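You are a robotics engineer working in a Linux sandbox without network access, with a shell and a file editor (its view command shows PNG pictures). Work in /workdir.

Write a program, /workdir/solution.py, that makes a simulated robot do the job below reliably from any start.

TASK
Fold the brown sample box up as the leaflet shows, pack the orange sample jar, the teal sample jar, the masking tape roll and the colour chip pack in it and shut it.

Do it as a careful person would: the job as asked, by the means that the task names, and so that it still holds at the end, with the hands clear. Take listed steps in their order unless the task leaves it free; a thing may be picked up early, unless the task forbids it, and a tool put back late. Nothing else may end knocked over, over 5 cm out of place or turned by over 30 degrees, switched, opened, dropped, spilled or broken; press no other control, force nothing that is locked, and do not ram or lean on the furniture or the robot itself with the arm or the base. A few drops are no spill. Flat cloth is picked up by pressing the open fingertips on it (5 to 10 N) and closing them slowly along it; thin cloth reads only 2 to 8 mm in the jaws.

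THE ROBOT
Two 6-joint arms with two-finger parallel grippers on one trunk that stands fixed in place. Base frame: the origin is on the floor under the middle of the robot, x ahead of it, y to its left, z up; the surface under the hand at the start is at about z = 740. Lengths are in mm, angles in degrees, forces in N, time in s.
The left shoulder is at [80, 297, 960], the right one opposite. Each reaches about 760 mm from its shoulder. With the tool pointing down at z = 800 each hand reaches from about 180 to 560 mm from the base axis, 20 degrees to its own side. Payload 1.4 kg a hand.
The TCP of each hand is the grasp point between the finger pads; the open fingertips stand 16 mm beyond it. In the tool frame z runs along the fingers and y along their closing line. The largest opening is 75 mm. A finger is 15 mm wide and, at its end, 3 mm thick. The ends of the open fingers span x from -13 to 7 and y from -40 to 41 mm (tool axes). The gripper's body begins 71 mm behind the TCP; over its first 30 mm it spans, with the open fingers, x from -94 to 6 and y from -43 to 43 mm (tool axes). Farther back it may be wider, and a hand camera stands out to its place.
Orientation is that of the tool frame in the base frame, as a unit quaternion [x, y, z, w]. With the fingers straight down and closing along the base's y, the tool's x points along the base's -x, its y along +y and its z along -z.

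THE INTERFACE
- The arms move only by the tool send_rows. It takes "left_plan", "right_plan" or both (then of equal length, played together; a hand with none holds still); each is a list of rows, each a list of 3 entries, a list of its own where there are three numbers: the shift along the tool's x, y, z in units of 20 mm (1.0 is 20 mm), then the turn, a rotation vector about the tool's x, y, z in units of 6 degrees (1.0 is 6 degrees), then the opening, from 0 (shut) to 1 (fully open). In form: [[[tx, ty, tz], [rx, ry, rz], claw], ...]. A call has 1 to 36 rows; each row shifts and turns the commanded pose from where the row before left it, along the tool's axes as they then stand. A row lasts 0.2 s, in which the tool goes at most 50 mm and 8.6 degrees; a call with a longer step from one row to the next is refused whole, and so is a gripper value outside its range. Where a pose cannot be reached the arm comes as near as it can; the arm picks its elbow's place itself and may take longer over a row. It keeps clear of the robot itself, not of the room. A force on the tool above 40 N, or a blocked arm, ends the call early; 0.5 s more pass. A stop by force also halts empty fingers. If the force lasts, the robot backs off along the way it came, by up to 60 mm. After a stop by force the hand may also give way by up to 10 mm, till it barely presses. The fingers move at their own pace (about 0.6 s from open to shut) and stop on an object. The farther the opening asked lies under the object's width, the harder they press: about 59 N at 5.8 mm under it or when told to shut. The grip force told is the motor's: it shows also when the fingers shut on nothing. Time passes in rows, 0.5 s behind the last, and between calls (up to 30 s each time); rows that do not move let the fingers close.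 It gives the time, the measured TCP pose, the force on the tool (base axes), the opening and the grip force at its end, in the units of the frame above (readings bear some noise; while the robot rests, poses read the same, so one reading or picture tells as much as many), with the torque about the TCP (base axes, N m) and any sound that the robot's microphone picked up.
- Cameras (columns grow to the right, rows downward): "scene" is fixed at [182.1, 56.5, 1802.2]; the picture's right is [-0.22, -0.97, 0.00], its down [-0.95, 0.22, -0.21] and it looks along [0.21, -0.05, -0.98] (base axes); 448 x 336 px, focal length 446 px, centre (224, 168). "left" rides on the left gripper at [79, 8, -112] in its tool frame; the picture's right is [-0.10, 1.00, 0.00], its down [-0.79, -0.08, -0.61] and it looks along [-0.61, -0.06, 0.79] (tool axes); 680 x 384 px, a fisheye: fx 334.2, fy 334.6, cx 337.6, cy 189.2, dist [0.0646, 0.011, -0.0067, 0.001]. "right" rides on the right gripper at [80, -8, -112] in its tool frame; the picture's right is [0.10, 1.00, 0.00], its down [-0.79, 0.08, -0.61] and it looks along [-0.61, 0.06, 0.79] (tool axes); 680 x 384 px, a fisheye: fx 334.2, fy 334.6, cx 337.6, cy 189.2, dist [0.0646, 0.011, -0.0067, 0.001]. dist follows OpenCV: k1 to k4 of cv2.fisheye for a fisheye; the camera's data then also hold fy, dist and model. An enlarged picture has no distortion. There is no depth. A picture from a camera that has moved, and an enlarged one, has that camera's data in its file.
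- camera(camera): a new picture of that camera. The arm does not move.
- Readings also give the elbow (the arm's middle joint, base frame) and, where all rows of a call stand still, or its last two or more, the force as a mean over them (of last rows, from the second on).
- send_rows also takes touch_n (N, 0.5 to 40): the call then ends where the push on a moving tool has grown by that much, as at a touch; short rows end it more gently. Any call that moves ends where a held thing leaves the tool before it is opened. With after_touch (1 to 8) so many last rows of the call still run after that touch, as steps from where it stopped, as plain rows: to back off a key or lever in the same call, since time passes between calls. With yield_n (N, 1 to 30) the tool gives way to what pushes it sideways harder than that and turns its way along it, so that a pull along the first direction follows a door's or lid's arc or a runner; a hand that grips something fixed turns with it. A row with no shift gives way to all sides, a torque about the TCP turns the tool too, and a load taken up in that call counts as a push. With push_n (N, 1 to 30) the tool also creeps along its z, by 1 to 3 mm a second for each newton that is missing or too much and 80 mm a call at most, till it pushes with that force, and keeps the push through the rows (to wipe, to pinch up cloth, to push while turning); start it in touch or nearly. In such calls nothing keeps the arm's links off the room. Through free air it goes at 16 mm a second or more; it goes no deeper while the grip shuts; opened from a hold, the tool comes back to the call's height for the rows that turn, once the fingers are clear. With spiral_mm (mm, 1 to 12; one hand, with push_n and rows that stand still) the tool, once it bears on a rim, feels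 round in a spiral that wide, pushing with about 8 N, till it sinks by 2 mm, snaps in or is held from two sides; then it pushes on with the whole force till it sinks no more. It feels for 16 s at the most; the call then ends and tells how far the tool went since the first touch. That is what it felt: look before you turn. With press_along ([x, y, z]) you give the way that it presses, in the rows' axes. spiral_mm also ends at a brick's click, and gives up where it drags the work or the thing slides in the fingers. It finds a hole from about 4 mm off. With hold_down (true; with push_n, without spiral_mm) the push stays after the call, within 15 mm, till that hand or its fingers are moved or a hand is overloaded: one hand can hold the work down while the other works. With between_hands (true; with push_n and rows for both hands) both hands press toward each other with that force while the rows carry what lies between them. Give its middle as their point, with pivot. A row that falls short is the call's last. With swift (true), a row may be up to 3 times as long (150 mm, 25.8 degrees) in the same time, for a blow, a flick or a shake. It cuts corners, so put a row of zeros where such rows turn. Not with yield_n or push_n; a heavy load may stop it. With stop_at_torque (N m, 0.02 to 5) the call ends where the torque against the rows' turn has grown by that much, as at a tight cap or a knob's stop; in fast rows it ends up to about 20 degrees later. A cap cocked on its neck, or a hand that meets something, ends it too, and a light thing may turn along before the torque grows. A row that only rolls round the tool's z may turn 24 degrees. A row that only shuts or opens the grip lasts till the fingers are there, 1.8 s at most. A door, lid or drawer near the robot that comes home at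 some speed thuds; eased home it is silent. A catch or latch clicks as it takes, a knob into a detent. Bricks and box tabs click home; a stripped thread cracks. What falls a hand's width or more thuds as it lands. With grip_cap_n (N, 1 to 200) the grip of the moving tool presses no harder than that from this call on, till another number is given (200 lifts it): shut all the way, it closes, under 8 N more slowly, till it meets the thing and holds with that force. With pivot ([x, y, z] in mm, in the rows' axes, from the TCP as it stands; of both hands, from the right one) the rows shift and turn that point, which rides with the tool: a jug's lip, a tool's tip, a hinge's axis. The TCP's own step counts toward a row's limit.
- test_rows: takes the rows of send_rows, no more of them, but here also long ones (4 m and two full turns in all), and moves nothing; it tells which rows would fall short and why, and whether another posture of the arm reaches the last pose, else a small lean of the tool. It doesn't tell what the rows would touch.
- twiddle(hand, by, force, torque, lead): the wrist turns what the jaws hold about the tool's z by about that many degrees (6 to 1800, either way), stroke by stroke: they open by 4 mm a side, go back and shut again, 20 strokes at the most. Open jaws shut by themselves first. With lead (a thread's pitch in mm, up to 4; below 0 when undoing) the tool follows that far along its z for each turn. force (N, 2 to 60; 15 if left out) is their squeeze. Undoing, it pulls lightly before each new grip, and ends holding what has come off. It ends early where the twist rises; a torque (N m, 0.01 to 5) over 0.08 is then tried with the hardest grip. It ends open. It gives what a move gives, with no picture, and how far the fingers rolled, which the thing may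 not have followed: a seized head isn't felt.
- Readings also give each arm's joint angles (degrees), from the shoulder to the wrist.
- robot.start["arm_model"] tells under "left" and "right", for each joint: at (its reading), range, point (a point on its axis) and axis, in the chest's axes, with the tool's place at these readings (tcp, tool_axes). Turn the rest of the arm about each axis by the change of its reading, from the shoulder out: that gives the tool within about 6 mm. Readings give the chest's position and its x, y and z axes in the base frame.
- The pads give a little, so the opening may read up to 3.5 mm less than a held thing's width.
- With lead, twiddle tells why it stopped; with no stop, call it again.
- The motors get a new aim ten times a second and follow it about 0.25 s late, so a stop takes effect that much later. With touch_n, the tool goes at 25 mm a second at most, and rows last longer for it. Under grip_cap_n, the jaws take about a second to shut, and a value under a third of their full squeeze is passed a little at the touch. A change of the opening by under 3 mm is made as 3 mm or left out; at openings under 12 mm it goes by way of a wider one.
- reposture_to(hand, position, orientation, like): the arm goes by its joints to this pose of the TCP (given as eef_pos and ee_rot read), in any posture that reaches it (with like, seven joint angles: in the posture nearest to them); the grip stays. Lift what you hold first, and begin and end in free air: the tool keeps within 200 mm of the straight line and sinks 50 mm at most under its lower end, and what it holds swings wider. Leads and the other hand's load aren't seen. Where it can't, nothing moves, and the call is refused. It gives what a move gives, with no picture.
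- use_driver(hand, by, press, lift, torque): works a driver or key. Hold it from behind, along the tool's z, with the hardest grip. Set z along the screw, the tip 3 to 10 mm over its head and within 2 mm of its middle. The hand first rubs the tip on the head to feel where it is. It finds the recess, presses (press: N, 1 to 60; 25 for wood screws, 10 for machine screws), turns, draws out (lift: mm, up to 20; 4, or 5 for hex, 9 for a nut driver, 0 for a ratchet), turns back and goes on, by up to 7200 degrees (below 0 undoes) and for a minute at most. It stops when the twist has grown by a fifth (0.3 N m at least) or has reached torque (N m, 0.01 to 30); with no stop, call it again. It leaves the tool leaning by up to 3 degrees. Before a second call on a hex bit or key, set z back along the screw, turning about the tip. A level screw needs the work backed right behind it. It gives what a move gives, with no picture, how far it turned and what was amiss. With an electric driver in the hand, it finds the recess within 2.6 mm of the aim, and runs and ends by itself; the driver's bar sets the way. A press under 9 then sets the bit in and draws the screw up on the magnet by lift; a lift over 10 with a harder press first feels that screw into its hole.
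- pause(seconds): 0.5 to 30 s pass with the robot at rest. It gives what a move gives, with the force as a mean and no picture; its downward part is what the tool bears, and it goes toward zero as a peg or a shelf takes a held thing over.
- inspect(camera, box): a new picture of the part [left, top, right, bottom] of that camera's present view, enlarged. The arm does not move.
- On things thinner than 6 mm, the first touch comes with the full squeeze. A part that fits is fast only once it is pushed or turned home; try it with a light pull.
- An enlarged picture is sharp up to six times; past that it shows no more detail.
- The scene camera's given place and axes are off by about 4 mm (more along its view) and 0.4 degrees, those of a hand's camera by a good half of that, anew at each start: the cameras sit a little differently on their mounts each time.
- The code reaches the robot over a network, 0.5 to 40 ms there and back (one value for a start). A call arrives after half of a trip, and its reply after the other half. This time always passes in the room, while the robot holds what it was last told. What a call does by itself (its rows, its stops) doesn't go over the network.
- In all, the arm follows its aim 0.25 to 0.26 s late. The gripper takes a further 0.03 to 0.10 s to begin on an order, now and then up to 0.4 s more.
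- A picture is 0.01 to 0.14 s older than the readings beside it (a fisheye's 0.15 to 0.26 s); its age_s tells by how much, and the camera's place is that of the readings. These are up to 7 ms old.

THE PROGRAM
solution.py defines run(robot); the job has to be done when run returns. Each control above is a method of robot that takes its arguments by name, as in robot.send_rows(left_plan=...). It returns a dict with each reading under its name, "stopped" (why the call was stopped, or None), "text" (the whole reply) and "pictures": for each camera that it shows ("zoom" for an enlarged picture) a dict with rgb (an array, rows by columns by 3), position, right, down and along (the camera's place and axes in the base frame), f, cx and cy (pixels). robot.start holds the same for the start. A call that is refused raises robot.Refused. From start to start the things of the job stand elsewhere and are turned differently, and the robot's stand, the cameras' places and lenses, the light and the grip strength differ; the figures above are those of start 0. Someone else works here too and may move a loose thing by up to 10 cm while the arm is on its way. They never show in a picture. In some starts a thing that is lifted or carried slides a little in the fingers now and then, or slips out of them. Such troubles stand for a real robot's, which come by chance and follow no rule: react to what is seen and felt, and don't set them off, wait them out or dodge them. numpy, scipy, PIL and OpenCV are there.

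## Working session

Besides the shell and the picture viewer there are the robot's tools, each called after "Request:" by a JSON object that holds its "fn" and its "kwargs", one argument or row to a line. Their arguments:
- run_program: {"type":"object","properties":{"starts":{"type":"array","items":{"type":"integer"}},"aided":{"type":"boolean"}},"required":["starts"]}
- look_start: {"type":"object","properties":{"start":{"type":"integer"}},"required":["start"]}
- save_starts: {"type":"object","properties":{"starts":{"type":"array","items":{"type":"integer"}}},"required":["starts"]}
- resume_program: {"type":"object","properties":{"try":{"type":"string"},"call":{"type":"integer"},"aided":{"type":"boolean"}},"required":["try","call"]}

Start 0 reads:
t: 0.0
left_eef_pos: [302.8, 252.2, 1005.3]
left_ee_rot: [0.004, 1.0, -0.005, 0.001]
left_ft_force: [-0.2, 1.3, 0.3]
left_torque: [-0.02, 0.0, -0.03]
left_width: 75.0
left_finger_force: 0.0
left_joint angles: [9.2, 4.1, 0.0, 94.6, 81.2, 89.4, 8.7]
left_elbow: [97.9, 294.1, 1222.9]
right_eef_pos: [267.2, -38.8, 1006.1]
right_ee_rot: [-0.007, 1.0, 0.002, -0.003]
right_ft_force: [0.2, 0.3, -0.2]
right_torque: [0.0, 0.03, 0.02]
right_width: 75.0
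right_finger_force: 0.0
right_joint angles: [46.0, 20.8, 0.0, 74.0, 85.2, 89.6, 45.2]
right_elbow: [138.8, -218.0, 1207.0]
chest position: [-0.0, -0.1, 960.0]
chest axes: [[1.0, -0.0004, 0.0], [0.0004, 1.0, 0.0], [0.0, 0.0, 1.0]]
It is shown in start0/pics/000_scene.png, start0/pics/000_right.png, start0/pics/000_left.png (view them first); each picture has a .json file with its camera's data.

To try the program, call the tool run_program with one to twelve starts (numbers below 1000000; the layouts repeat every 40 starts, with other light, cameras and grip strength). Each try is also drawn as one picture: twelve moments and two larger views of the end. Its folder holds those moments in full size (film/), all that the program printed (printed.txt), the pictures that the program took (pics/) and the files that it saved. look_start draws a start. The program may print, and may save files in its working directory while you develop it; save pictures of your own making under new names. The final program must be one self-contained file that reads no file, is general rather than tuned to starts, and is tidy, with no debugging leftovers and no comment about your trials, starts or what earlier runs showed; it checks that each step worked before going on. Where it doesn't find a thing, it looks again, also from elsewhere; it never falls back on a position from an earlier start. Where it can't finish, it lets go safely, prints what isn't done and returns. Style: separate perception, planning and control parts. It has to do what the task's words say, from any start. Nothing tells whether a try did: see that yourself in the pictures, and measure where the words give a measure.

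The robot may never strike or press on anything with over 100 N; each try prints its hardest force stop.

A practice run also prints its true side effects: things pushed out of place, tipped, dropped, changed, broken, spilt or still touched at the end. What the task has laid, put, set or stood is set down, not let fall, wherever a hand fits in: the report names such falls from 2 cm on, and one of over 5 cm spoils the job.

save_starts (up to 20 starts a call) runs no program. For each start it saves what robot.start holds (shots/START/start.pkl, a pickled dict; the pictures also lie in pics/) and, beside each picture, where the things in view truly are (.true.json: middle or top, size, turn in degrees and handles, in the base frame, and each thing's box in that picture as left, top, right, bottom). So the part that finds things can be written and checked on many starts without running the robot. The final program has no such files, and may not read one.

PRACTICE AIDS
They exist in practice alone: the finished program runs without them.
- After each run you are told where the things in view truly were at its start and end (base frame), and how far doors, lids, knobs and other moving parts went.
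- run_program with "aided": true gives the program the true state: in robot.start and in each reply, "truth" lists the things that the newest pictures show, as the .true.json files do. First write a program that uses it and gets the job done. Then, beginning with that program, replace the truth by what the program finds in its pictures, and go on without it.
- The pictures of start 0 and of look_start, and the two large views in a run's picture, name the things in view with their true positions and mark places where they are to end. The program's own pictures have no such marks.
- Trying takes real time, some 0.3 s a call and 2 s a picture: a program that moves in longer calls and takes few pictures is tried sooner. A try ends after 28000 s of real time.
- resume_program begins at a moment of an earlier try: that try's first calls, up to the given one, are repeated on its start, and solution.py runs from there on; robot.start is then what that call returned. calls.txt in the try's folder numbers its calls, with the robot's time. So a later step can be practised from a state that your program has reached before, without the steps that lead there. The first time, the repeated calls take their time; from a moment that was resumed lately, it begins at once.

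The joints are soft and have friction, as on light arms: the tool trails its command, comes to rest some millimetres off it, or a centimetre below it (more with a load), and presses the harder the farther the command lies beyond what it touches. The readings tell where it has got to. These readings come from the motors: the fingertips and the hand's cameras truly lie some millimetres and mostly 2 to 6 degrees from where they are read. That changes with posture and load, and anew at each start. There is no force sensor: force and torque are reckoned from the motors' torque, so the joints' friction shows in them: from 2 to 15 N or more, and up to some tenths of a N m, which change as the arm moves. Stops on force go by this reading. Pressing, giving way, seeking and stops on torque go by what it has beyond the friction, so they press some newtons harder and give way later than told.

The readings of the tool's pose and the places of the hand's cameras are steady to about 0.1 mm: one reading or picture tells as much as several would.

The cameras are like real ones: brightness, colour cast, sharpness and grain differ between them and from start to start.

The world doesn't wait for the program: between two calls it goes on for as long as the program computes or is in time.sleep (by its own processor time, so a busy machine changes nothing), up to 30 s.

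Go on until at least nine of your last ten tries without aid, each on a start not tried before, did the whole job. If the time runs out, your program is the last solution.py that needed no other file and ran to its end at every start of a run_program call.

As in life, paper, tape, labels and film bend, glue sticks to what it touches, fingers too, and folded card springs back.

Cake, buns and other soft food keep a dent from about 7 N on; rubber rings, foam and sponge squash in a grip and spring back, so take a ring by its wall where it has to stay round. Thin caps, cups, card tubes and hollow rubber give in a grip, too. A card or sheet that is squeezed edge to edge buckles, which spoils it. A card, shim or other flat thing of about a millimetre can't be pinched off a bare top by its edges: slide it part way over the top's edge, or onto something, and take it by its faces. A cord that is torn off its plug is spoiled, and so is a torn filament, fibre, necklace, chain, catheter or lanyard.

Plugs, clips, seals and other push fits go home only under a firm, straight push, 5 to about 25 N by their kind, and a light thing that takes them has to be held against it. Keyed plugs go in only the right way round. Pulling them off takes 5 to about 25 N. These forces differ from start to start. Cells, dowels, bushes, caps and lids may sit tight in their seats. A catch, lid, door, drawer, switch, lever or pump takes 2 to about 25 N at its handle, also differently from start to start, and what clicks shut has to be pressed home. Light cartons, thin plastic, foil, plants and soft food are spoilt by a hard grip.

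```bash
cd /workdir; ls -laR . | head -50; for f in start0/pics/*.json; do echo $f; cat $f; echo; done; nproc; free -g; python3 --version
```

```text
.:
total 16
drwxr-xr-x  4 agent agent 4096 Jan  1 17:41 .
drwxr-xr-x 22 root  root  4096 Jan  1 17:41 ..
drwxr-xr-x  2 agent agent 4096 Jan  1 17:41 pics
drwxr-xr-x  3 agent agent 4096 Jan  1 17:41 start0

./pics:
total 8
drwxr-xr-x 2 agent agent 4096 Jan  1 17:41 .
drwxr-xr-x 4 agent agent 4096 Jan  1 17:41 ..

./start0:
total 12
drwxr-xr-x 3 agent agent 4096 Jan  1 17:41 .
drwxr-xr-x 4 agent agent 4096 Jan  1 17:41 ..
drwxr-xr-x 2 agent agent 4096 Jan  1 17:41 pics

./start0/pics:
total 904
drwxr-xr-x 2 agent agent   4096 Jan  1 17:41 .
drwxr-xr-x 3 agent agent   4096 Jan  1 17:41 ..
-rw-r--r-- 1 agent agent    272 Jan  1  1970 000_left.json
-rw-r--r-- 1 agent agent 384788 Jan  1  1970 000_left.png
-rw-r--r-- 1 agent agent    269 Jan  1  1970 000_right.json
-rw-r--r-- 1 agent agent 301082 Jan  1  1970 000_right.png
-rw-r--r-- 1 agent agent    196 Jan  1  1970 000_scene.json
-rw-r--r-- 1 agent agent 215159 Jan  1  1970 000_scene.png
start0/pics/000_left.json
{"position": [223.7, 261.6, 1117.3], "right": [0.1045, 0.9944, -0.0116], "down": [0.7861, -0.0755, 0.6135], "along": [0.6091, -0.0733, -0.7897], "f": 334.2, "cx": 337.6, "cy": 189.2, "fy": 334.6, "dist": [0.0646, 0.011, -0.0067, 0.001], "model": "fisheye", "age_s": 0.235}
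start0/pics/000_right.json
{"position": [187.9, -47.0, 1118.1], "right": [-0.1122, 0.9937, 0.0051], "down": [0.7893, 0.086, 0.6079], "along": [0.6036, 0.0722, -0.7941], "f": 334.2, "cx": 337.6, "cy": 189.2, "fy": 334.6, "dist": [0.0646, 0.011, -0.0067, 0.001], "model": "fisheye", "age_s": 0.209}
start0/pics/000_scene.json
{"position": [182.1, 56.5, 1802.2], "right": [-0.2247, -0.9744, 0.0], "down": [-0.9521, 0.2196, -0.2129], "along": [0.2075, -0.0478, -0.9771], "f": 446.2, "cx": 224.0, "cy": 168.0, "age_s": 0.032}
2
               total        used        free      shared  buff/cache   available
Mem:               3           0           3           0           0           3
Swap:              0           0           0
Python 3.13.15
```

View /workdir/start0/pics/000_scene.png

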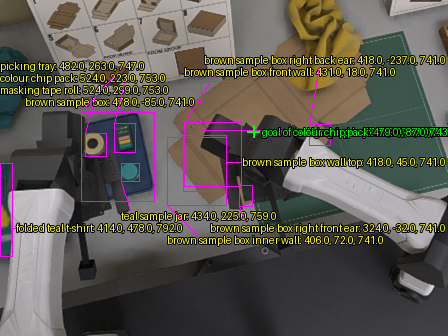

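View /workdir/start0/pics/000_right.png

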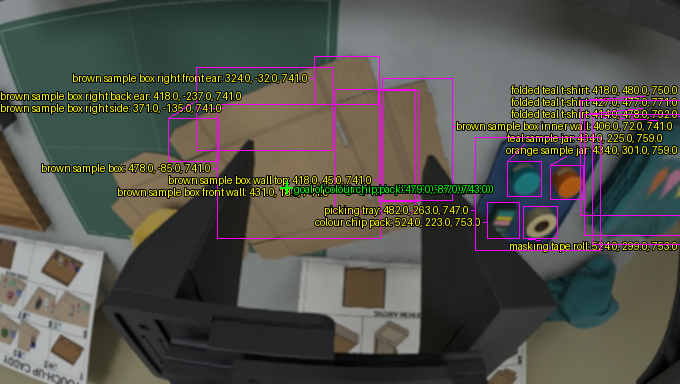

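View /workdir/start0/pics/000_left.png

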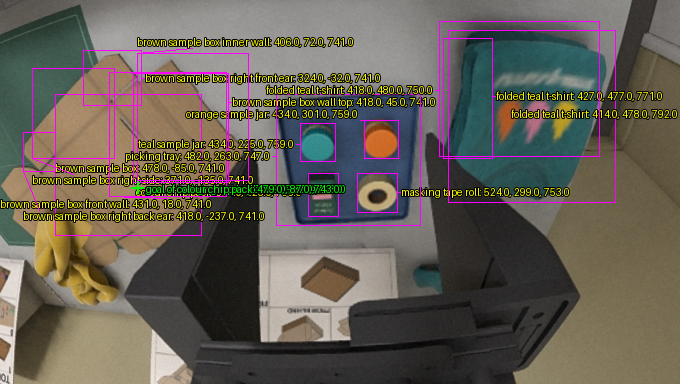

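Request:
{"fn": "save_starts", "kwargs": {
  "starts": [0,1,2,3,4,5,6,7,8,9,10,11,12,13,14,15,16,17,18,19]
}}

```text
shots/0: start.pkl, pics/000_scene.true.json, pics/000_right.true.json, pics/000_left.true.json
shots/1: start.pkl, pics/000_scene.true.json, pics/000_right.true.json, pics/000_left.true.json
shots/2: start.pkl, pics/000_scene.true.json, pics/000_right.true.json, pics/000_left.true.json
shots/3: start.pkl, pics/000_scene.true.json, pics/000_right.true.json, pics/000_left.true.json
shots/4: start.pkl, pics/000_scene.true.json, pics/000_right.true.json, pics/000_left.true.json
shots/5: start.pkl, pics/000_scene.true.json, pics/000_right.true.json, pics/000_left.true.json
shots/6: start.pkl, pics/000_scene.true.json, pics/000_right.true.json, pics/000_left.true.json
shots/7: start.pkl, pics/000_scene.true.json, pics/000_right.true.json, pics/000_left.true.json
shots/8: start.pkl, pics/000_scene.true.json, pics/000_right.true.json, pics/000_left.true.json
shots/9: start.pkl, pics/000_scene.true.json, pics/000_right.true.json, pics/000_left.true.json
shots/10: start.pkl, pics/000_scene.true.json, pics/000_right.true.json, pics/000_left.true.json
shots/11: start.pkl, pics/000_scene.true.json, pics/000_right.true.json, pics/000_left.true.json
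shots/12: start.pkl, pics/000_scene.true.json, pics/000_right.true.json, pics/000_left.true.json
shots/13: start.pkl, pics/000_scene.true.json, pics/000_right.true.json, pics/000_left.true.json
shots/14: start.pkl, pics/000_scene.true.json, pics/000_right.true.json, pics/000_left.true.json
shots/15: start.pkl, pics/000_scene.true.json, pics/000_right.true.json, pics/000_left.true.json
shots/16: start.pkl, pics/000_scene.true.json, pics/000_right.true.json, pics/000_left.true.json
shots/17: start.pkl, pics/000_scene.true.json, pics/000_right.true.json, pics/000_left.true.json
shots/18: start.pkl, pics/000_scene.true.json, pics/000_right.true.json, pics/000_left.true.json
shots/19: start.pkl, pics/000_scene.true.json, pics/000_right.true.json, pics/000_left.true.json
```

Request:
{"fn": "look_start", "kwargs": {
  "start": 1
}}

```text
t: 0.0
left_eef_pos: [297.6, 404.1, 1003.4]
left_ee_rot: [-0.004, 1.0, 0.004, -0.008]
left_ft_force: [0.2, 0.5, 0.0]
left_torque: [0.01, 0.03, 0.03]
left_width: 75.0
left_finger_force: 0.1
left_joint angles: [-20.0, 6.9, 0.0, 92.1, 81.7, 90.7, -19.5]
left_elbow: [109.2, 318.0, 1222.1]
right_eef_pos: [322.8, -226.0, 1005.4]
right_ee_rot: [-0.004, 1.0, 0.004, -0.001]
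right_ft_force: [0.0, 0.1, 0.2]
right_torque: [-0.02, 0.0, 0.0]
right_width: 75.0
right_finger_force: 0.1
right_joint angles: [13.4, 9.8, 0.0, 88.2, 82.0, 89.5, 12.9]
right_elbow: [123.0, -285.2, 1220.0]
chest position: [0.0, 0.0, 960.1]
chest axes: [[1.0, -0.0004, 0.0], [0.0004, 1.0, 0.0], [0.0, 0.0, 1.0]]
pictures: runs/002_start1/pics/000_scene.png, runs/002_start1/pics/000_right.png, runs/002_start1/pics/000_left.png
```

```bash
cd /workdir; ls shots/0 shots/0/pics; cat shots/0/pics/000_scene.true.json | python3 -m json.tool --compact | head -c 6000; python3 -c "
import pickle
d=pickle.load(open('shots/0/start.pkl','rb'))
for k,v in d.items():
    if k=='pictures':
        for c,p in v.items(): print(c,{a:(b if a!='rgb' else b.shape) for a,b in p.items()})
    else: print(k,v)
"
```

```text
shots/0:
pics
start.pkl

shots/0/pics:
000_left.json
000_left.png
000_left.true.json
000_right.json
000_right.png
000_right.true.json
000_scene.json
000_scene.png
000_scene.true.json
{"time_s":0.0,"things":[{"name":"brown sample box","centre":[478.0,-85.0,741.0],"size":[183.0,173.0,3.0],"yaw":-155.0,"tilt":0,"foot_top_z":[740.0,743.0],"box":[201,81,291,130]},{"name":"orange sample jar","centre":[434.0,301.0,759.0],"size":[39.0,39.0,30.0],"yaw":-90.0,"tilt":0,"foot_top_z":[744.0,774.0]},{"name":"brown sample box inside","top":[479.0,-87.0,743.0],"size":[156.0,136.0],"yaw":-155.0},{"name":"teal sample jar","centre":[434.0,225.0,759.0],"size":[39.0,39.0,30.0],"yaw":-90.0,"tilt":0,"foot_top_z":[744.0,774.0],"box":[121,163,139,181]},{"name":"masking tape roll","centre":[524.0,299.0,753.0],"size":[53.0,53.0,19.0],"yaw":-180.0,"tilt":0,"foot_top_z":[744.0,763.0],"box":[85,133,106,156]},{"name":"colour chip pack","centre":[524.0,223.0,753.0],"size":[36.0,64.0,18.0],"yaw":-90.0,"tilt":0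,"foot_top_z":[744.0,762.0],"box":[114,123,135,152]},{"name":"brown sample box right front ear","centre":[324.0,-32.0,741.0],"handles":[[318.0,-10.0,741.0]],"moves":"turns","axis":[0.91,0.42,0.0],"pivot":[335.0,-59.0,741.0],"now":0.0,"shut_open":[90.0,0.0],"box":[239,185,252,206]},{"name":"brown sample box right side","centre":[371.0,-135.0,741.0],"moves":"turns","axis":[-0.42,0.91,0.0],"pivot":[395.0,-123.0,741.0],"now":-0.0,"shut_open":[90.0,0.0]},{"name":"brown sample box wall top","centre":[418.0,45.0,741.0],"moves":"turns","axis":[0.91,0.42,0.0],"pivot":[420.0,42.0,741.0],"now":0.0,"shut_open":[90.0,0.0],"box":[183,135,226,191]},{"name":"brown sample box front wall","centre":[431.0,18.0,741.0],"moves":"turns","axis":[0.91,0.42,0.0],"pivot":[442.0,-6.0,741.0],"now":0.0,"shut_open":[90.0,0.0],"box":[184,122,241,186]},{"name":"brown sample box inner wall","centre":[406.0,72.0,741.0],"handles":[[398.0,88.0,741.0]],"moves":"turns","axis":[0.91,0.42,0.0],"pivot":[417.0,48.0,741.0],"now":0.0,"shut_open":[90.0,0.0],"box":[167,137,226,205]},{"name":"picking tray","centre":[482.0,263.0,747.0],"size":[170.0,200.0,14.0],"yaw":-90.0,"tilt":0,"foot_top_z":[740.0,754.0],"box":[81,112,154,201]},{"name":"folded teal t-shirt","centre":[414.0,478.0,792.0],"size":[189.0,229.0,21.0],"yaw":-90.0,"tilt":0,"foot_top_z":[782.0,802.0],"box":[0,163,12,256]},{"name":"folded teal t-shirt","centre":[427.0,477.0,771.0],"size":[189.0,229.0,21.0],"yaw":-89.0,"tilt":0,"foot_top_z":[758.0,783.0]},{"name":"folded teal t-shirt","centre":[418.0,480.0,750.0],"size":[189.0,229.0,21.0],"yaw":-91.0,"tilt":0,"foot_top_z":[738.0,762.0]},{"name":"brown sample box right back ear","centre":[418.0,-237.0,741.0],"handles":[[431.0,-255.0,741.0]],"moves":"turns","axis":[-0.91,-0.42,0.0],"pivot":[405.0,-210.0,741.0],"now":-0.0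,"shut_open":[90.0,0.0],"box":[309,124,330,145]}]}
stopped None
text t: 0.0
left_eef_pos: [302.8, 252.2, 1005.3]
left_ee_rot: [0.004, 1.0, -0.005, 0.001]
left_ft_force: [-0.2, 1.3, 0.3]
left_torque: [-0.02, 0.0, -0.03]
left_width: 75.0
left_finger_force: 0.0
left_joint angles: [9.2, 4.1, 0.0, 94.6, 81.2, 89.4, 8.7]
left_elbow: [97.9, 294.1, 1222.9]
right_eef_pos: [267.2, -38.8, 1006.1]
right_ee_rot: [-0.007, 1.0, 0.002, -0.003]
right_ft_force: [0.2, 0.3, -0.2]
right_torque: [0.0, 0.03, 0.02]
right_width: 75.0
right_finger_force: 0.0
right_joint angles: [46.0, 20.8, 0.0, 74.0, 85.2, 89.6, 45.2]
right_elbow: [138.8, -218.0, 1207.0]
chest position: [-0.0, -0.1, 960.0]
chest axes: [[1.0, -0.0004, 0.0], [0.0004, 1.0, 0.0], [0.0, 0.0, 1.0]]
t 0.0
left_eef_pos [302.8, 252.2, 1005.3]
left_ee_rot [0.004, 1.0, -0.005, 0.001]
left_ft_force [-0.2, 1.3, 0.3]
left_torque [-0.02, 0.0, -0.03]
left_width 75.0
left_finger_force 0.0
left_joint angles [9.2, 4.1, 0.0, 94.6, 81.2, 89.4, 8.7]
left_elbow [97.9, 294.1, 1222.9]
right_eef_pos [267.2, -38.8, 1006.1]
right_ee_rot [-0.007, 1.0, 0.002, -0.003]
right_ft_force [0.2, 0.3, -0.2]
right_torque [0.0, 0.03, 0.02]
right_width 75.0
right_finger_force 0.0
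right_joint angles [46.0, 20.8, 0.0, 74.0, 85.2, 89.6, 45.2]
right_elbow [138.8, -218.0, 1207.0]
chest position [-0.0, -0.1, 960.0]
chest axes [[1.0, -0.0004, 0.0], [0.0004, 1.0, 0.0], [0.0, 0.0, 1.0]]
scene {'position': array([ 182.1,   56.5, 1802.2]), 'right': array([-0.2247, -0.9744,  0.    ]), 'down': array([-0.9521,  0.2196, -0.2129]), 'along': array([ 0.2075, -0.0478, -0.9771]), 'f': 446.2, 'cx': 224.0, 'cy': 168.0, 'age_s': 0.032, 'rgb': (336, 448, 3)}
right {'position': array([ 187.9,  -47. , 1118.1]), 'right': array([-0.1122,  0.9937,  0.0051]), 'down': array([0.7893, 0.086 , 0.6079]), 'along': array([ 0.6036,  0.0722, -0.7941]), 'f': 334.2, 'cx': 337.6, 'cy': 189.2, 'fy': 334.6, 'dist': array([ 0.0646,  0.011 , -0.0067,  0.001 ]), 'model': 'fisheye', 'age_s': 0.209, 'rgb': (384, 680, 3)}
left {'position': array([ 223.7,  261.6, 1117.3]), 'right': array([ 0.1045,  0.9944, -0.0116]), 'down': array([ 0.7861, -0.0755,  0.6135]), 'along': array([ 0.6091, -0.0733, -0.7897]), 'f': 334.2, 'cx': 337.6, 'cy': 189.2, 'fy': 334.6, 'dist': array([ 0.0646,  0.011 , -0.0067,  0.001 ]), 'model': 'fisheye', 'age_s': 0.235, 'rgb': (384, 680, 3)}
arm_model {'left': {'at': [9.16, 4.1, 0.0, 94.59, 81.17, 89.38, 8.71], 'range': [[-148.0, 173.0], [-88.0, 118.0], [0.0, 0.0], [2.0, 175.0], [-88.0, 88.0], [2.0, 178.0], [-118.0, 118.0]], 'point': [[60.0, 300.0, -40.9], [79.7, 296.8, 0.0], [79.7, 296.8, 0.0], [98.4, 293.8, 263.3], [346.4, 253.8, 285.6], [385.6, 247.5, 211.7], [346.6, 253.4, 176.3]], 'axis': [[0.0, 0.0, -1.0], [0.1592, 0.9873, 0.0], [0.0, 0.0, 0.0], [0.1592, 0.9873, 0.0], [0.1592, 0.9873, 0.0], [0.9873, -0.1592, 0.0026], [-0.0008, 0.0112, 0.9999]], 'slides': [False, False, False, False, False, False, False], 'tcp': [302.7, 252.3, 45.3], 'tool_axes': [[-1.0, 0.0078, -0.0009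], [0.0078, 0.9999, -0.0112], [0.0008, -0.0112, -0.9999]]}, 'right': {'at': [45.99, 20.83, 0.0, 73.96, 85.22, 89.55, 45.17], 'range': [[-148.0, 173.0], [-88.0, 118.0], [0.0, 0.0], [2.0, 175.0], [-88.0, 88.0], [2.0, 178.0], [-118.0, 118.0]], 'point': [[60.0, -300.0, -40.9], [73.9, -285.6, 0.0], [73.9, -285.6, 0.0], [139.1, -218.1, 246.8], [312.2, -38.9, 286.1], [339.7, -10.5, 212.1], [312.0, -38.7, 176.8]], 'axis': [[0.0, 0.0, 1.0], [-0.7192, 0.6948, 0.0], [0.0, 0.0, 0.0], [-0.7192, 0.6948, 0.0], [-0.7192, 0.6948, 0.0], [-0.6948, -0.7192, 0.0001], [-0.0057, 0.0053, -1.0]], 'slides': [False, False, False, False, False, False, False], 'tcp': [267.3, -38.7, 46.0], 'tool_axes': [[-0.9999, -0.0143, 0.0056], [-0.0143, 0.9999, 0.0054], [-0.0057, 0.0053, -1.0]]}}
```

View /workdir/runs/002_start1/pics/000_scene.png

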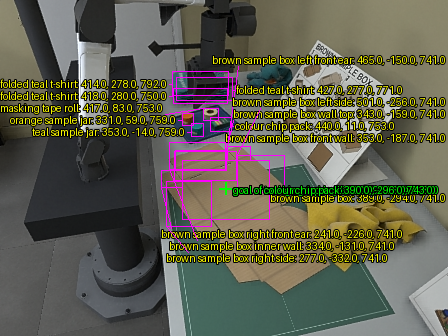

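Request:
{"fn": "save_starts", "kwargs": {
  "starts": [20,21,22,23,24,25,26,27,28,29,30,31,32,33,34,35,36,37,38,39]
}}

```text
shots/20: start.pkl, pics/000_scene.true.json, pics/000_right.true.json, pics/000_left.true.json
shots/21: start.pkl, pics/000_scene.true.json, pics/000_right.true.json, pics/000_left.true.json
shots/22: start.pkl, pics/000_scene.true.json, pics/000_right.true.json, pics/000_left.true.json
shots/23: start.pkl, pics/000_scene.true.json, pics/000_right.true.json, pics/000_left.true.json
shots/24: start.pkl, pics/000_scene.true.json, pics/000_right.true.json, pics/000_left.true.json
shots/25: start.pkl, pics/000_scene.true.json, pics/000_right.true.json, pics/000_left.true.json
shots/26: start.pkl, pics/000_scene.true.json, pics/000_right.true.json, pics/000_left.true.json
shots/27: start.pkl, pics/000_scene.true.json, pics/000_right.true.json, pics/000_left.true.json
shots/28: start.pkl, pics/000_scene.true.json, pics/000_right.true.json, pics/000_left.true.json
shots/29: start.pkl, pics/000_scene.true.json, pics/000_right.true.json, pics/000_left.true.json
shots/30: start.pkl, pics/000_scene.true.json, pics/000_right.true.json, pics/000_left.true.json
shots/31: start.pkl, pics/000_scene.true.json, pics/000_right.true.json, pics/000_left.true.json
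shots/32: start.pkl, pics/000_scene.true.json, pics/000_right.true.json, pics/000_left.true.json
shots/33: start.pkl, pics/000_scene.true.json, pics/000_right.true.json, pics/000_left.true.json
shots/34: start.pkl, pics/000_scene.true.json, pics/000_right.true.json, pics/000_left.true.json
shots/35: start.pkl, pics/000_scene.true.json, pics/000_right.true.json, pics/000_left.true.json
shots/36: start.pkl, pics/000_scene.true.json, pics/000_right.true.json, pics/000_left.true.json
shots/37: start.pkl, pics/000_scene.true.json, pics/000_right.true.json, pics/000_left.true.json
shots/38: start.pkl, pics/000_scene.true.json, pics/000_right.true.json, pics/000_left.true.json
shots/39: start.pkl, pics/000_scene.true.json, pics/000_right.true.json, pics/000_left.true.json
```

```bash
cd /workdir; mkdir -p tmp tools; cat > tools/sheet.py <<'E'
import pickle,sys,numpy as np,cv2
def load(s): return pickle.load(open(f'/workdir/shots/{s}/start.pkl','rb'))
if __name__=='__main__':
    cam=sys.argv[1]; a,b=int(sys.argv[2]),int(sys.argv[3]); cols=int(sys.argv[4])
    ims=[]
    for s in range(a,b):
        im=load(s)['pictures'][cam]['rgb'][:,:,::-1].copy()
        cv2.putText(im,str(s),(5,25),0,0.9,(0,0,255),2); ims.append(im)
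    while len(ims)%cols: ims.append(ims[0]*0)
    cv2.imwrite('/workdir/tmp/sheet.png',np.vstack([np.hstack(ims[i:i+cols]) for i in range(0,len(ims),cols)]))
E
python3 tools/sheet.py scene 0 20 4
python3 - <<'E'
import json,pickle,numpy as np
for s in range(20):
    th={}
    for c in ['scene','left','right']:
        for t in json.load(open(f'/workdir/shots/{s}/pics/000_{c}.true.json'))['things']: th[t['name']]=t
    d=pickle.load(open(f'/workdir/shots/{s}/start.pkl','rb'))
    b=th.get('brown sample box',{}); tr=th.get('picking tray',{})
    print(s,b.get('centre'),b.get('size'),b.get('yaw'),th.get('brown sample box inside',{}).get('size'),'tray',tr.get('centre'),tr.get('yaw'),'cam',d['pictures']['scene']['position'],d['pictures']['scene']['f'],d['left_eef_pos'],d['right_eef_pos'])
E
```

```text
0 [478.0, -85.0, 741.0] [183.0, 173.0, 3.0] -155.0 [156.0, 136.0] tray [482.0, 263.0, 747.0] -90.0 cam [ 182.1   56.5 1802.2] 446.2 [302.8, 252.2, 1005.3] [267.2, -38.8, 1006.1]
1 [389.0, -294.0, 741.0] [183.0, 173.0, 3.0] -161.0 [156.0, 136.0] tray None None cam [  233.9 -1003.7  1423.6] 351.0 [297.6, 404.1, 1003.4] [322.8, -226.0, 1005.4]
2 [454.0, -108.0, 741.0] [183.0, 173.0, 3.0] 174.0 [156.0, 136.0] tray [473.0, 209.0, 747.0] -94.0 cam [ 170.8 -154.9 1798.8] 351.4 [314.3, 241.0, 1005.0] [264.5, -55.2, 1005.6]
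3 [326.0, -279.0, 741.0] [183.0, 173.0, 3.0] 177.0 [156.0, 136.0] tray [335.0, 110.0, 747.0] -92.0 cam [  -28.5 -1023.9  1222. ] 398.6 [269.6, 46.2, 1006.5] [327.2, -219.9, 1005.5]
4 [468.0, -188.0, 741.0] [183.0, 173.0, 3.0] 176.0 [156.0, 136.0] tray [419.0, 177.0, 747.0] -95.0 cam [ 261.2 -160.6 1822.3] 389.0 [300.4, 150.2, 1005.9] [260.3, -78.9, 1005.0]
5 [521.0, -169.0, 741.0] [183.0, 173.0, 3.0] 167.0 [156.0, 136.0] tray None None cam [ 170.2   68.4 1891.4] 374.5 [252.4, 478.2, 1003.0] [258.1, -90.7, 1005.5]
6 [419.0, -106.0, 741.0] [183.0, 173.0, 3.0] -174.0 [156.0, 136.0] tray [376.0, 213.0, 747.0] -76.0 cam [ 110.6 -668.7 1619.6] 366.0 [283.2, 177.0, 1005.5] [261.1, -78.2, 1005.1]
7 [455.0, -166.0, 741.0] [183.0, 173.0, 3.0] -162.0 [156.0, 136.0] tray None None cam [ 317.1  662.2 1654.3] 461.6 [247.3, 481.4, 1002.8] [264.7, -57.3, 1005.6]
8 [350.0, -208.0, 741.0] [183.0, 173.0, 3.0] -154.0 [156.0, 136.0] tray [370.0, 141.0, 747.0] -79.0 cam [ 174.2 -912.5 1401.8] 367.1 [305.3, 128.1, 1007.1] [255.3, -93.8, 1005.4]
9 [432.0, -161.0, 741.0] [183.0, 173.0, 3.0] -160.0 [156.0, 136.0] tray None None cam [  53.3 -224.1 2210.8] 461.6 [248.8, 478.2, 1003.8] [307.2, -128.7, 1005.7]
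10 [484.0, -261.0, 741.0] [183.0, 173.0, 3.0] -161.0 [156.0, 136.0] tray [535.0, 49.0, 747.0] -96.0 cam [ 301.1   36.7 1818.6] 406.7 [261.9, 77.6, 1006.9] [320.3, -230.3, 1005.3]
11 [372.0, -251.0, 741.0] [183.0, 173.0, 3.0] -177.0 [156.0, 136.0] tray [402.0, 78.0, 747.0] -86.0 cam [  37.6 -315.4 2128.6] 461.6 [254.2, 92.6, 1007.5] [304.5, -147.1, 1010.3]
12 [488.0, -213.0, 741.0] [183.0, 173.0, 3.0] -175.0 [156.0, 136.0] tray None None cam [ 307.  -350.7 1902. ] 363.9 [262.5, 461.3, 1003.7] [307.3, -128.7, 1005.7]
13 [294.0, -129.0, 741.0] [183.0, 173.0, 3.0] -173.0 [156.0, 136.0] tray [360.0, 178.0, 747.0] -86.0 cam [   87.7 -1155.3  1553.2] 461.6 [278.0, 182.1, 1005.3] [260.1, -80.3, 1005.3]
14 [449.0, -163.0, 741.0] [183.0, 173.0, 3.0] -159.0 [156.0, 136.0] tray None None cam [ 289.   340.1 1860.4] 440.9 [245.0, 483.1, 1003.6] [256.7, -92.1, 1005.2]
15 [446.0, -169.0, 741.0] [183.0, 173.0, 3.0] 173.0 [156.0, 136.0] tray None None cam [ 250.5  -17.  1919.1] 391.1 [265.7, 458.4, 1002.7] [255.6, -90.2, 1005.7]
16 [423.0, -177.0, 741.0] [183.0, 173.0, 3.0] -167.0 [156.0, 136.0] tray [430.0, 182.0, 747.0] -100.0 cam [ 112.2 -453.2 2127.8] 461.6 [284.5, 175.1, 1005.6] [259.8, -80.7, 1005.4]
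17 [404.0, -114.0, 741.0] [183.0, 173.0, 3.0] -171.0 [156.0, 136.0] tray [355.0, 193.0, 747.0] -87.0 cam [ 196.  -877.5 1366.4] 414.4 [305.2, 252.6, 1005.1] [265.7, -50.7, 1005.8]
18 [348.0, -145.0, 741.0] [183.0, 173.0, 3.0] -151.0 [156.0, 136.0] tray [400.0, 170.0, 747.0] -87.0 cam [ 196.7 -854.1 1383.2] 331.5 [294.2, 158.4, 1028.6] [263.8, -60.5, 1005.3]
19 [432.0, -148.0, 741.0] [183.0, 173.0, 3.0] 179.0 [156.0, 136.0] tray None None cam [ 195.6  -22.5 1908. ] 394.5 [248.3, 481.4, 1004.4] [257.8, -87.6, 1005.4]
```

View /workdir/tmp/sheet.png

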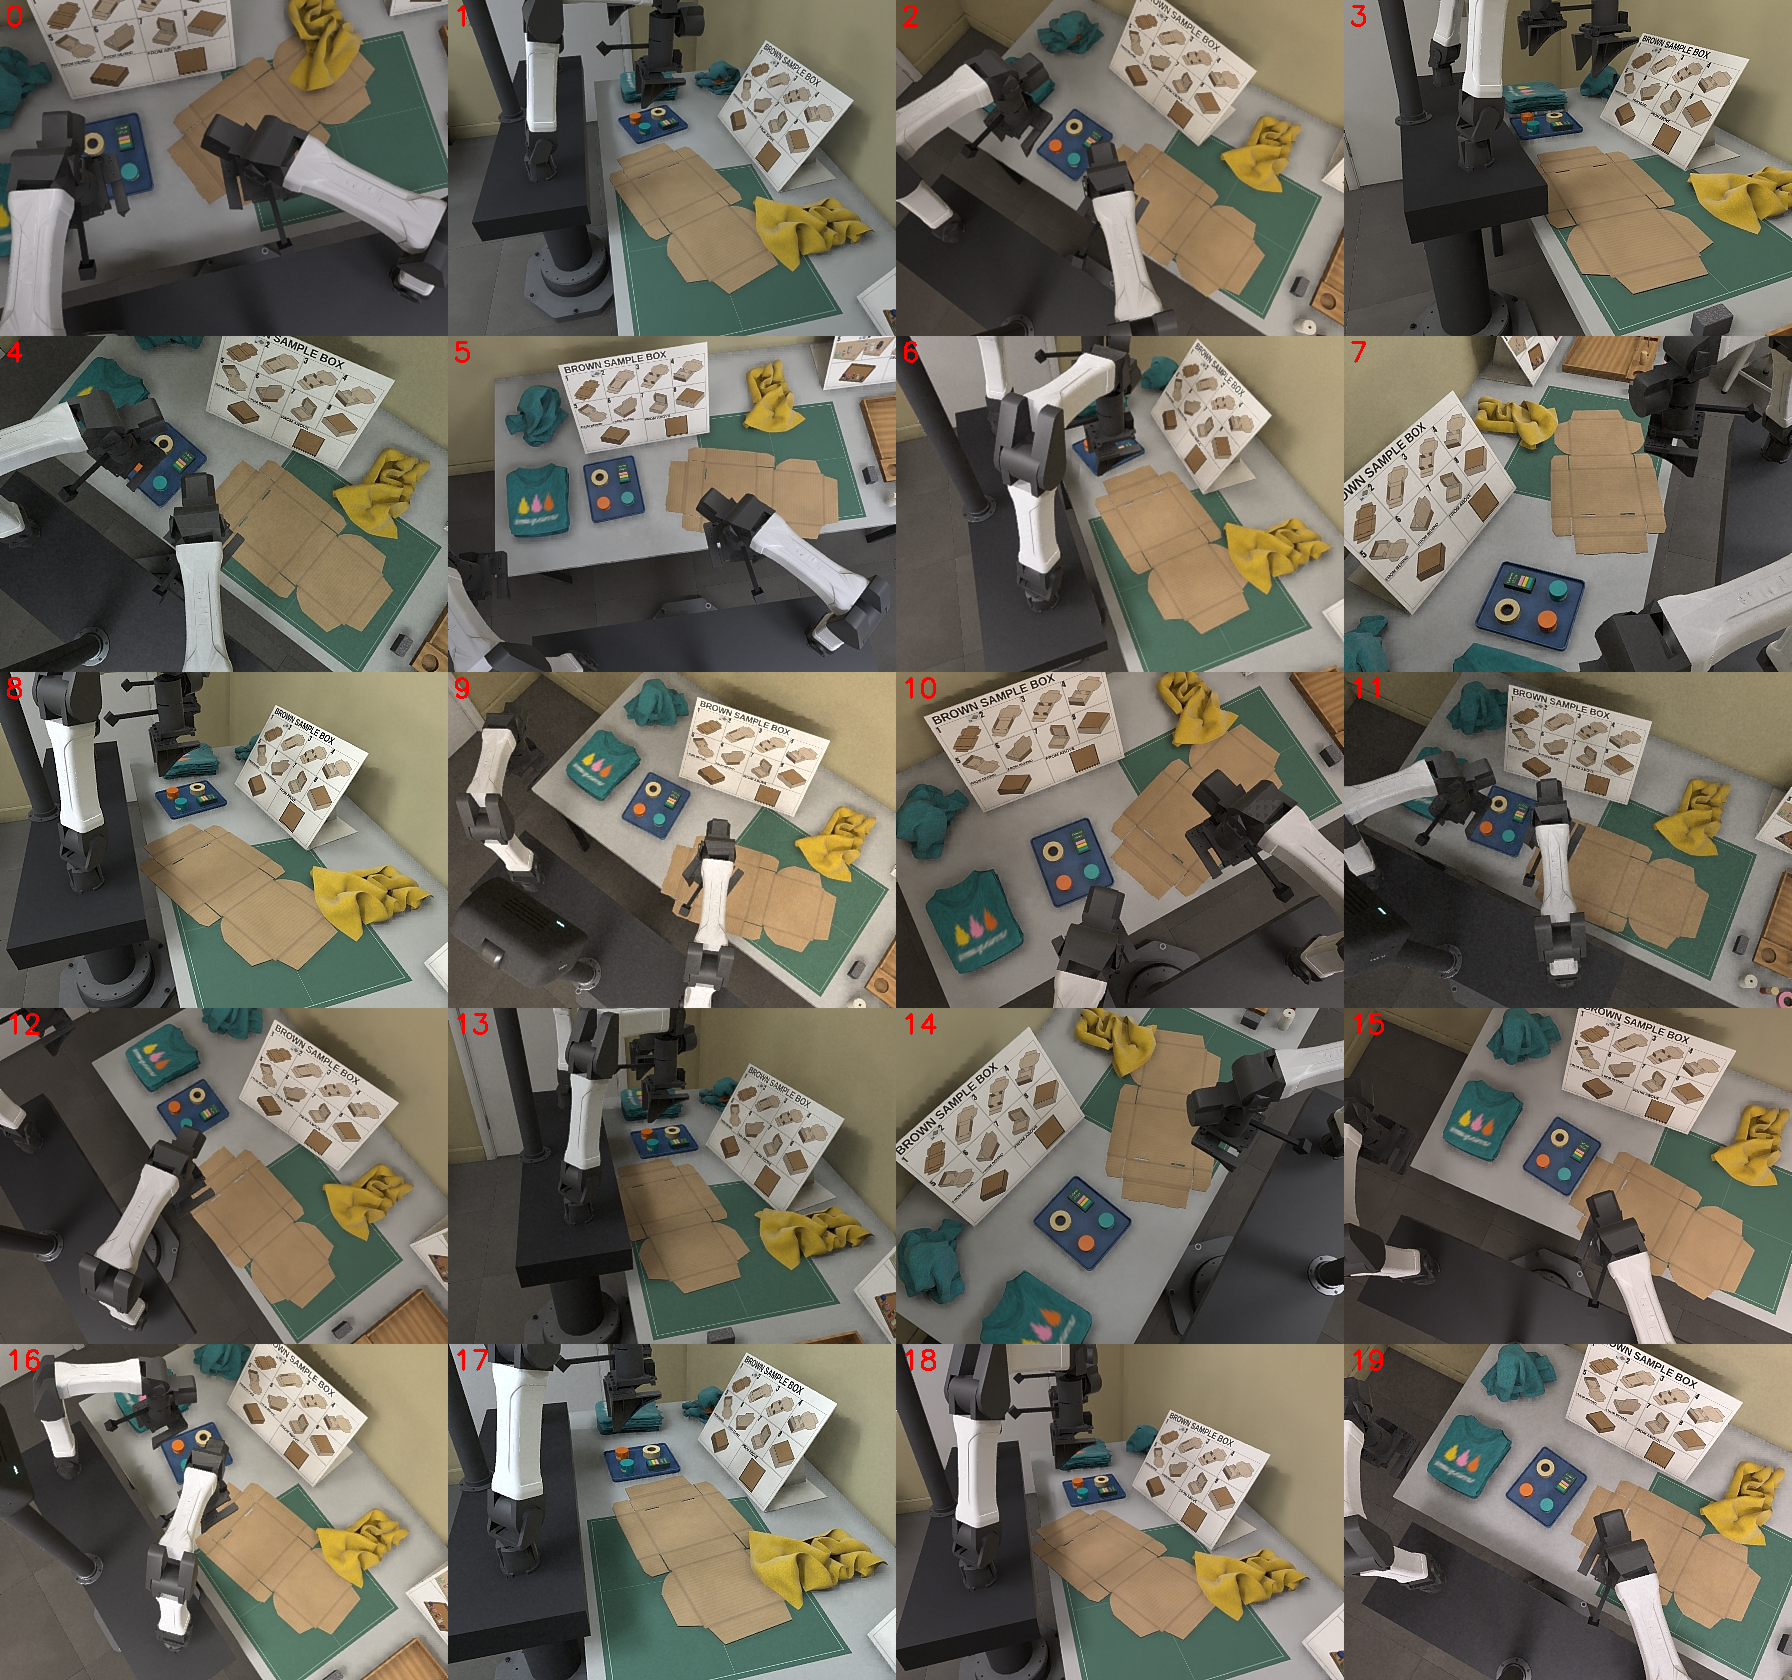

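```bash
cd /workdir; cat > solution.py <<'E'
import pickle
def run(robot):
    print([a for a in dir(robot) if not a.startswith('_')])
    pickle.dump(robot.start.get('truth'),open('truth.pkl','wb'))
    for t in robot.start.get('truth',[]): print(t)
    for b in ([110,0,265,115],[110,15,190,75],[185,15,265,75],[110,50,190,110],[185,50,265,110],[215,100,400,240],[215,100,310,210]):
        r=robot.inspect(camera='scene',box=b)
    print(r.keys(), r['text'], {k:v for k,v in r['pictures']['zoom'].items() if k!='rgb'}, r['pictures']['zoom']['rgb'].shape)
E
python3 - <<'E'
import json,pickle,numpy as np
for s in range(20,40):
    th={}
    for c in ['scene','left','right']:
        for t in json.load(open(f'/workdir/shots/{s}/pics/000_{c}.true.json'))['things']: th[t['name']]=t
    d=pickle.load(open(f'/workdir/shots/{s}/start.pkl','rb'))
    b=th.get('brown sample box',{}); tr=th.get('picking tray',{})
    print(s,b.get('centre'),b.get('size'),b.get('yaw'),th.get('brown sample box inside',{}).get('size'),'tray',tr.get('centre'),tr.get('yaw'),'cam',d['pictures']['scene']['position'],d['pictures']['scene']['f'],d['left_eef_pos'],d['right_eef_pos'])
E
```

```text
20 [290.0, -302.0, 741.0] [183.0, 173.0, 3.0] -159.0 [156.0, 136.0] tray None None cam [  38.6  251.2 2229.9] 461.6 [296.1, 411.9, 1003.4] [277.4, -185.0, 1004.8]
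21 [396.0, -242.0, 741.0] [183.0, 173.0, 3.0] 157.0 [156.0, 136.0] tray None None cam [ 104.5 -156.1 1939.2] 370.9 [282.4, 436.2, 1001.5] [304.9, -146.2, 1010.5]
22 [435.0, -171.0, 741.0] [183.0, 173.0, 3.0] 166.0 [156.0, 136.0] tray None None cam [ 127.2 -178.7 1897.1] 337.0 [254.3, 472.0, 1003.2] [261.0, -79.7, 1005.4]
23 [381.0, -243.0, 741.0] [183.0, 173.0, 3.0] -164.0 [156.0, 136.0] tray None None cam [ 107.7 -107.2 1905.8] 374.2 [281.7, 432.7, 1002.1] [281.4, -179.1, 1005.4]
24 [518.0, -185.0, 741.0] [183.0, 173.0, 3.0] 177.0 [156.0, 136.0] tray [478.0, 132.0, 747.0] -84.0 cam [ 184.8  164.9 1872.6] 368.9 [263.4, 458.6, 1003.3] [258.3, -89.8, 1005.2]
25 [427.0, -257.0, 741.0] [183.0, 173.0, 3.0] -177.0 [156.0, 136.0] tray [383.0, 85.0, 747.0] -85.0 cam [ -81.3 -373.6 2194.1] 461.6 [274.1, 445.4, 1022.2] [303.6, -132.7, 1005.0]
26 [404.0, -240.0, 741.0] [183.0, 173.0, 3.0] 172.0 [156.0, 136.0] tray None None cam [ 220.   635.3 1646.8] 461.6 [285.0, 428.4, 1003.7] [284.3, -175.6, 1005.4]
27 [437.0, -205.0, 741.0] [183.0, 173.0, 3.0] -173.0 [156.0, 136.0] tray [418.0, 120.0, 747.0] -68.0 cam [ -30.6 -242.2 2127.5] 461.6 [303.5, 138.5, 1005.4] [286.1, -169.6, 1005.3]
28 [358.0, -108.0, 741.0] [183.0, 173.0, 3.0] -175.0 [156.0, 136.0] tray [419.0, 188.0, 747.0] -103.0 cam [ -15.1 -378.9 2077.8] 461.6 [286.9, 173.4, 1005.3] [259.9, -76.8, 1005.4]
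29 [472.0, -229.0, 741.0] [183.0, 173.0, 3.0] -165.0 [156.0, 136.0] tray [496.0, 88.0, 747.0] -102.0 cam [ 211.6  -93.2 1774.2] 382.3 [303.1, 141.9, 1004.8] [288.2, -166.5, 1005.0]
30 [528.0, -240.0, 741.0] [183.0, 173.0, 3.0] 157.0 [156.0, 136.0] tray None None cam [ 236.   511.4 1752.9] 461.6 [277.9, 438.2, 1004.1] [324.4, -223.9, 1005.5]
31 [369.0, -204.0, 741.0] [183.0, 173.0, 3.0] -164.0 [156.0, 136.0] tray [417.0, 111.0, 747.0] -88.0 cam [  34.  -269.9 2112.6] 461.6 [304.7, 133.2, 1005.5] [290.0, -161.6, 1005.2]
32 [399.0, -224.0, 741.0] [183.0, 173.0, 3.0] -174.0 [156.0, 136.0] tray None None cam [ 132.6  568.3 1673.6] 407.5 [278.2, 438.3, 1001.4] [298.3, -146.7, 1005.9]
33 [386.0, -114.0, 741.0] [183.0, 173.0, 3.0] -167.0 [156.0, 136.0] tray None None cam [ -36.6 -306.8 2159.7] 461.6 [230.6, 496.5, 1002.6] [264.2, -68.9, 1005.7]
34 [512.0, -189.0, 741.0] [183.0, 173.0, 3.0] 173.0 [156.0, 136.0] tray None None cam [ 249.5 -665.9 1691.3] 308.0 [266.0, 459.9, 1002.8] [289.6, -162.2, 1005.5]
35 [460.0, -199.0, 741.0] [183.0, 173.0, 3.0] 180.0 [156.0, 136.0] tray None None cam [  88.4 -356.6 2204. ] 461.6 [273.4, 447.4, 1001.2] [302.3, -141.9, 1005.9]
36 [465.0, -118.0, 741.0] [183.0, 173.0, 3.0] -174.0 [156.0, 136.0] tray None None cam [ 233.8   34.4 1898.2] 373.9 [235.2, 493.7, 1002.2] [260.1, -80.7, 1025.4]
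37 [344.0, -171.0, 741.0] [183.0, 173.0, 3.0] -146.0 [156.0, 136.0] tray [404.0, 142.0, 747.0] -86.0 cam [   62.8 -1046.3  1713.2] 461.6 [302.2, 138.2, 1005.7] [302.1, -137.7, 1005.5]
38 [419.0, -127.0, 741.0] [183.0, 173.0, 3.0] 171.0 [156.0, 136.0] tray [425.0, 218.0, 747.0] -79.0 cam [  96.2 -297.6 2140.2] 461.6 [310.7, 243.4, 1005.4] [257.2, -88.4, 1005.3]
39 [379.0, -160.0, 741.0] [183.0, 173.0, 3.0] -177.0 [156.0, 136.0] tray [461.0, 186.0, 747.0] -104.0 cam [ 265.2  -83.9 1837.6] 360.6 [315.2, 236.2, 1004.9] [259.8, -81.8, 1005.3]
```

Request:
{"fn": "run_program", "kwargs": {
  "starts": [5],
  "aided": true
}}

```text
start 5: the program ran to its end; ended at 0 s after 7 calls; force stops 0; side effects: none; picture: runs/004_start5/film.png
truly, at the start (base frame, mm): brown sample box middle [521.0, -169.0, 741.0], turned 167.0 degrees; orange sample jar middle [526.0, 232.0, 759.0], turned -85.0 degrees; brown sample box inside top [521.0, -171.0, 743.0], turned 167.0 degrees; teal sample jar middle [533.0, 156.0, 759.0], turned -85.0 degrees; masking tape roll middle [616.0, 238.0, 753.0], turned -175.0 degrees; colour chip pack middle [623.0, 162.0, 753.0], turned -85.0 degrees; brown sample box right side middle [406.0, -142.0, 741.0], turned to 0.0 degrees (shut 90.0, open 0.0); brown sample box right front ear middle [432.0, -32.0, 741.0], turned to -0.0 degrees (shut 90.0, open 0.0); brown sample box right back ear middle [380.0, -251.0, 741.0], turned to 0.0 degrees (shut 90.0, open 0.0); folded teal t-shirt middle [564.0, 428.0, 792.0], turned -90.0 degrees; brown sample box right lid wing middle [365.0, -363.0, 741.0], turned to 0.0 degrees (shut 90.0, open 0.0); brown sample box front wall middle [547.0, -59.0, 741.0], turned to -0.0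 degrees (shut 90.0, open 0.0); brown sample box back wall middle [495.0, -279.0, 741.0], turned to -0.0 degrees (shut 90.0, open 0.0); folded teal t-shirt middle [577.0, 427.0, 771.0], turned -89.0 degrees; brown sample box wall top middle [554.0, -30.0, 741.0], turned to -0.0 degrees (shut 90.0, open 0.0); folded teal t-shirt middle [568.0, 430.0, 750.0], turned -91.0 degrees
truly, at the end (base frame, mm): brown sample box middle [521.0, -169.0, 741.0], turned 167.0 degrees; orange sample jar middle [526.0, 232.0, 759.0], turned -85.0 degrees; brown sample box inside top [521.0, -171.0, 743.0], turned 167.0 degrees; teal sample jar middle [533.0, 156.0, 759.0], turned -85.0 degrees; masking tape roll middle [616.0, 238.0, 753.0], turned -175.0 degrees; colour chip pack middle [623.0, 162.0, 753.0], turned -85.0 degrees; brown sample box right side middle [406.0, -142.0, 741.0], turned to 0.0 degrees (shut 90.0, open 0.0); brown sample box right front ear middle [432.0, -32.0, 741.0], turned to -0.0 degrees (shut 90.0, open 0.0); brown sample box right back ear middle [380.0, -251.0, 741.0], turned to 0.0 degrees (shut 90.0, open 0.0); folded teal t-shirt middle [564.0, 428.0, 792.0], turned -90.0 degrees; brown sample box right lid wing middle [365.0, -363.0, 741.0], turned to 0.0 degrees (shut 90.0, open 0.0); brown sample box front wall middle [547.0, -59.0, 741.0], turned to -0.0 degrees (shut 90.0, open 0.0); brown sample box back wall middle [495.0, -279.0, 741.0], turned to -0.0 degrees (shut 90.0, open 0.0); folded teal t-shirt middle [577.0, 427.0, 771.0], turned -89.0 degrees; brown sample box wall top middle [554.0, -30.0, 741.0], turned to -0.0 degrees (shut 90.0, open 0.0); folded teal t-shirt middle [568.0, 430.0, 750.0], turned -91.0 degrees
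truly, parts that move: brown sample box right side turns from 90 (shut) to 0 (open) degrees: 0 at the start, 0 to 0 on the way, 0 at the end; brown sample box right front ear turns from 90 (shut) to 0 (open) degrees: -0 at the start, -0 to -0 on the way, -0 at the end; brown sample box right back ear turns from 90 (shut) to 0 (open) degrees: 0 at the start, 0 to 0 on the way, 0 at the end; brown sample box right lid wing turns from 90 (shut) to 0 (open) degrees: 0 at the start, 0 to 0 on the way, 0 at the end; brown sample box front wall turns from 90 (shut) to 0 (open) degrees: -0 at the start, -0 to -0 on the way, -0 at the end; brown sample box back wall turns from 90 (shut) to 0 (open) degrees: -0 at the start, -0 to -0 on the way, -0 at the end; brown sample box wall top turns from 90 (shut) to 0 (open) degrees: -0 at the start, -0 to -0 on the way, -0 at the end
'yaw': -175.0, 'tilt': 0, 'foot_top_z': [744.0, 763.0]}
{'name': 'colour chip pack', 'centre': [623.0, 162.0, 753.0], 'size': [36.0, 64.0, 18.0], 'yaw': -85.0, 'tilt': 0, 'foot_top_z': [744.0, 762.0]}
{'name': 'brown sample box right side', 'centre': [406.0, -142.0, 741.0], 'moves': 'turns', 'axis': [0.23, 0.97, 0.0], 'pivot': [432.0, -148.0, 741.0], 'now': 0.0, 'shut_open': [90.0, 0.0]}
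{'name': 'brown sample box right front ear', 'centre': [432.0, -32.0, 741.0], 'handles': [[441.0, -11.0, 741.0]], 'moves': 'turns', 'axis': [0.97, -0.23, 0.0], 'pivot': [425.0, -61.0, 741.0], 'now': -0.0, 'shut_open': [90.0, 0.0]}
{'name': 'brown sample box right back ear', 'centre': [380.0, -251.0, 741.0], 'handles': [[379.0, -274.0, 741.0]], 'moves': 'turns', 'axis': [-0.97, 0.23, 0.0], 'pivot': [386.0, -223.0, 741.0], 'now': 0.0, 'shut_open': [90.0, 0.0]}
{'name': 'folded teal t-shirt', 'centre': [564.0, 428.0, 792.0], 'size': [189.0, 229.0, 21.0], 'yaw': -90.0, 'tilt': 0, 'foot_top_z': [782.0, 802.0]}
{'name': 'brown sample box right lid wing', 'centre': [365.0, -363.0, 741.0], 'handles': [[346.0, -371.0, 741.0]], 'moves': 'turns', 'axis': [0.23, 0.97, 0.0], 'pivot': [386.0, -364.0, 741.0], 'now': 0.0, 'shut_open': [90.0, 0.0]}
{'name': 'brown sample box front wall', 'centre': [547.0, -59.0, 741.0], 'moves': 'turns', 'axis': [0.97, -0.23, 0.0], 'pivot': [541.0, -85.0, 741.0], 'now': -0.0, 'shut_open': [90.0, 0.0]}
{'name': 'brown sample box back wall', 'centre': [495.0, -279.0, 741.0], 'moves': 'turns', 'axis': [-0.97, 0.23, 0.0], 'pivot': [501.0, -253.0, 741.0], 'now': -0.0, 'shut_open': [90.0, 0.0]}
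{'name': 'folded teal t-shirt', 'centre': [577.0, 427.0, 771.0], 'size': [189.0, 229.0, 21.0], 'yaw': -89.0, 'tilt': 0, 'foot_top_z': [758.0, 783.0]}
{'name': 'brown sample box wall top', 'centre': [554.0, -30.0, 741.0], 'moves': 'turns', 'axis': [0.97, -0.23, 0.0], 'pivot': [553.0, -33.0, 741.0], 'now': -0.0, 'shut_open': [90.0, 0.0]}
{'name': 'folded teal t-shirt', 'centre': [568.0, 430.0, 750.0], 'size': [189.0, 229.0, 21.0], 'yaw': -91.0, 'tilt': 0, 'foot_top_z': [738.0, 762.0]}
dict_keys(['stopped', 'text', '3.05 times; it has an f, cx and cy of its own', 'truth', 'pictures']) 3.05 times; it has an f, cx and cy of its own {'position': array([ 170.2,   68.4, 1891.4]), 'right': array([-0.1377, -0.9905,  0.    ]), 'down': array([-0.9492,  0.1319, -0.2858]), 'along': array([ 0.2831, -0.0393, -0.9583]), 'f': 1144.0, 'cx': 106.4, 'cy': 207.7, 'age_s': 0.118} (336, 448, 3)
```

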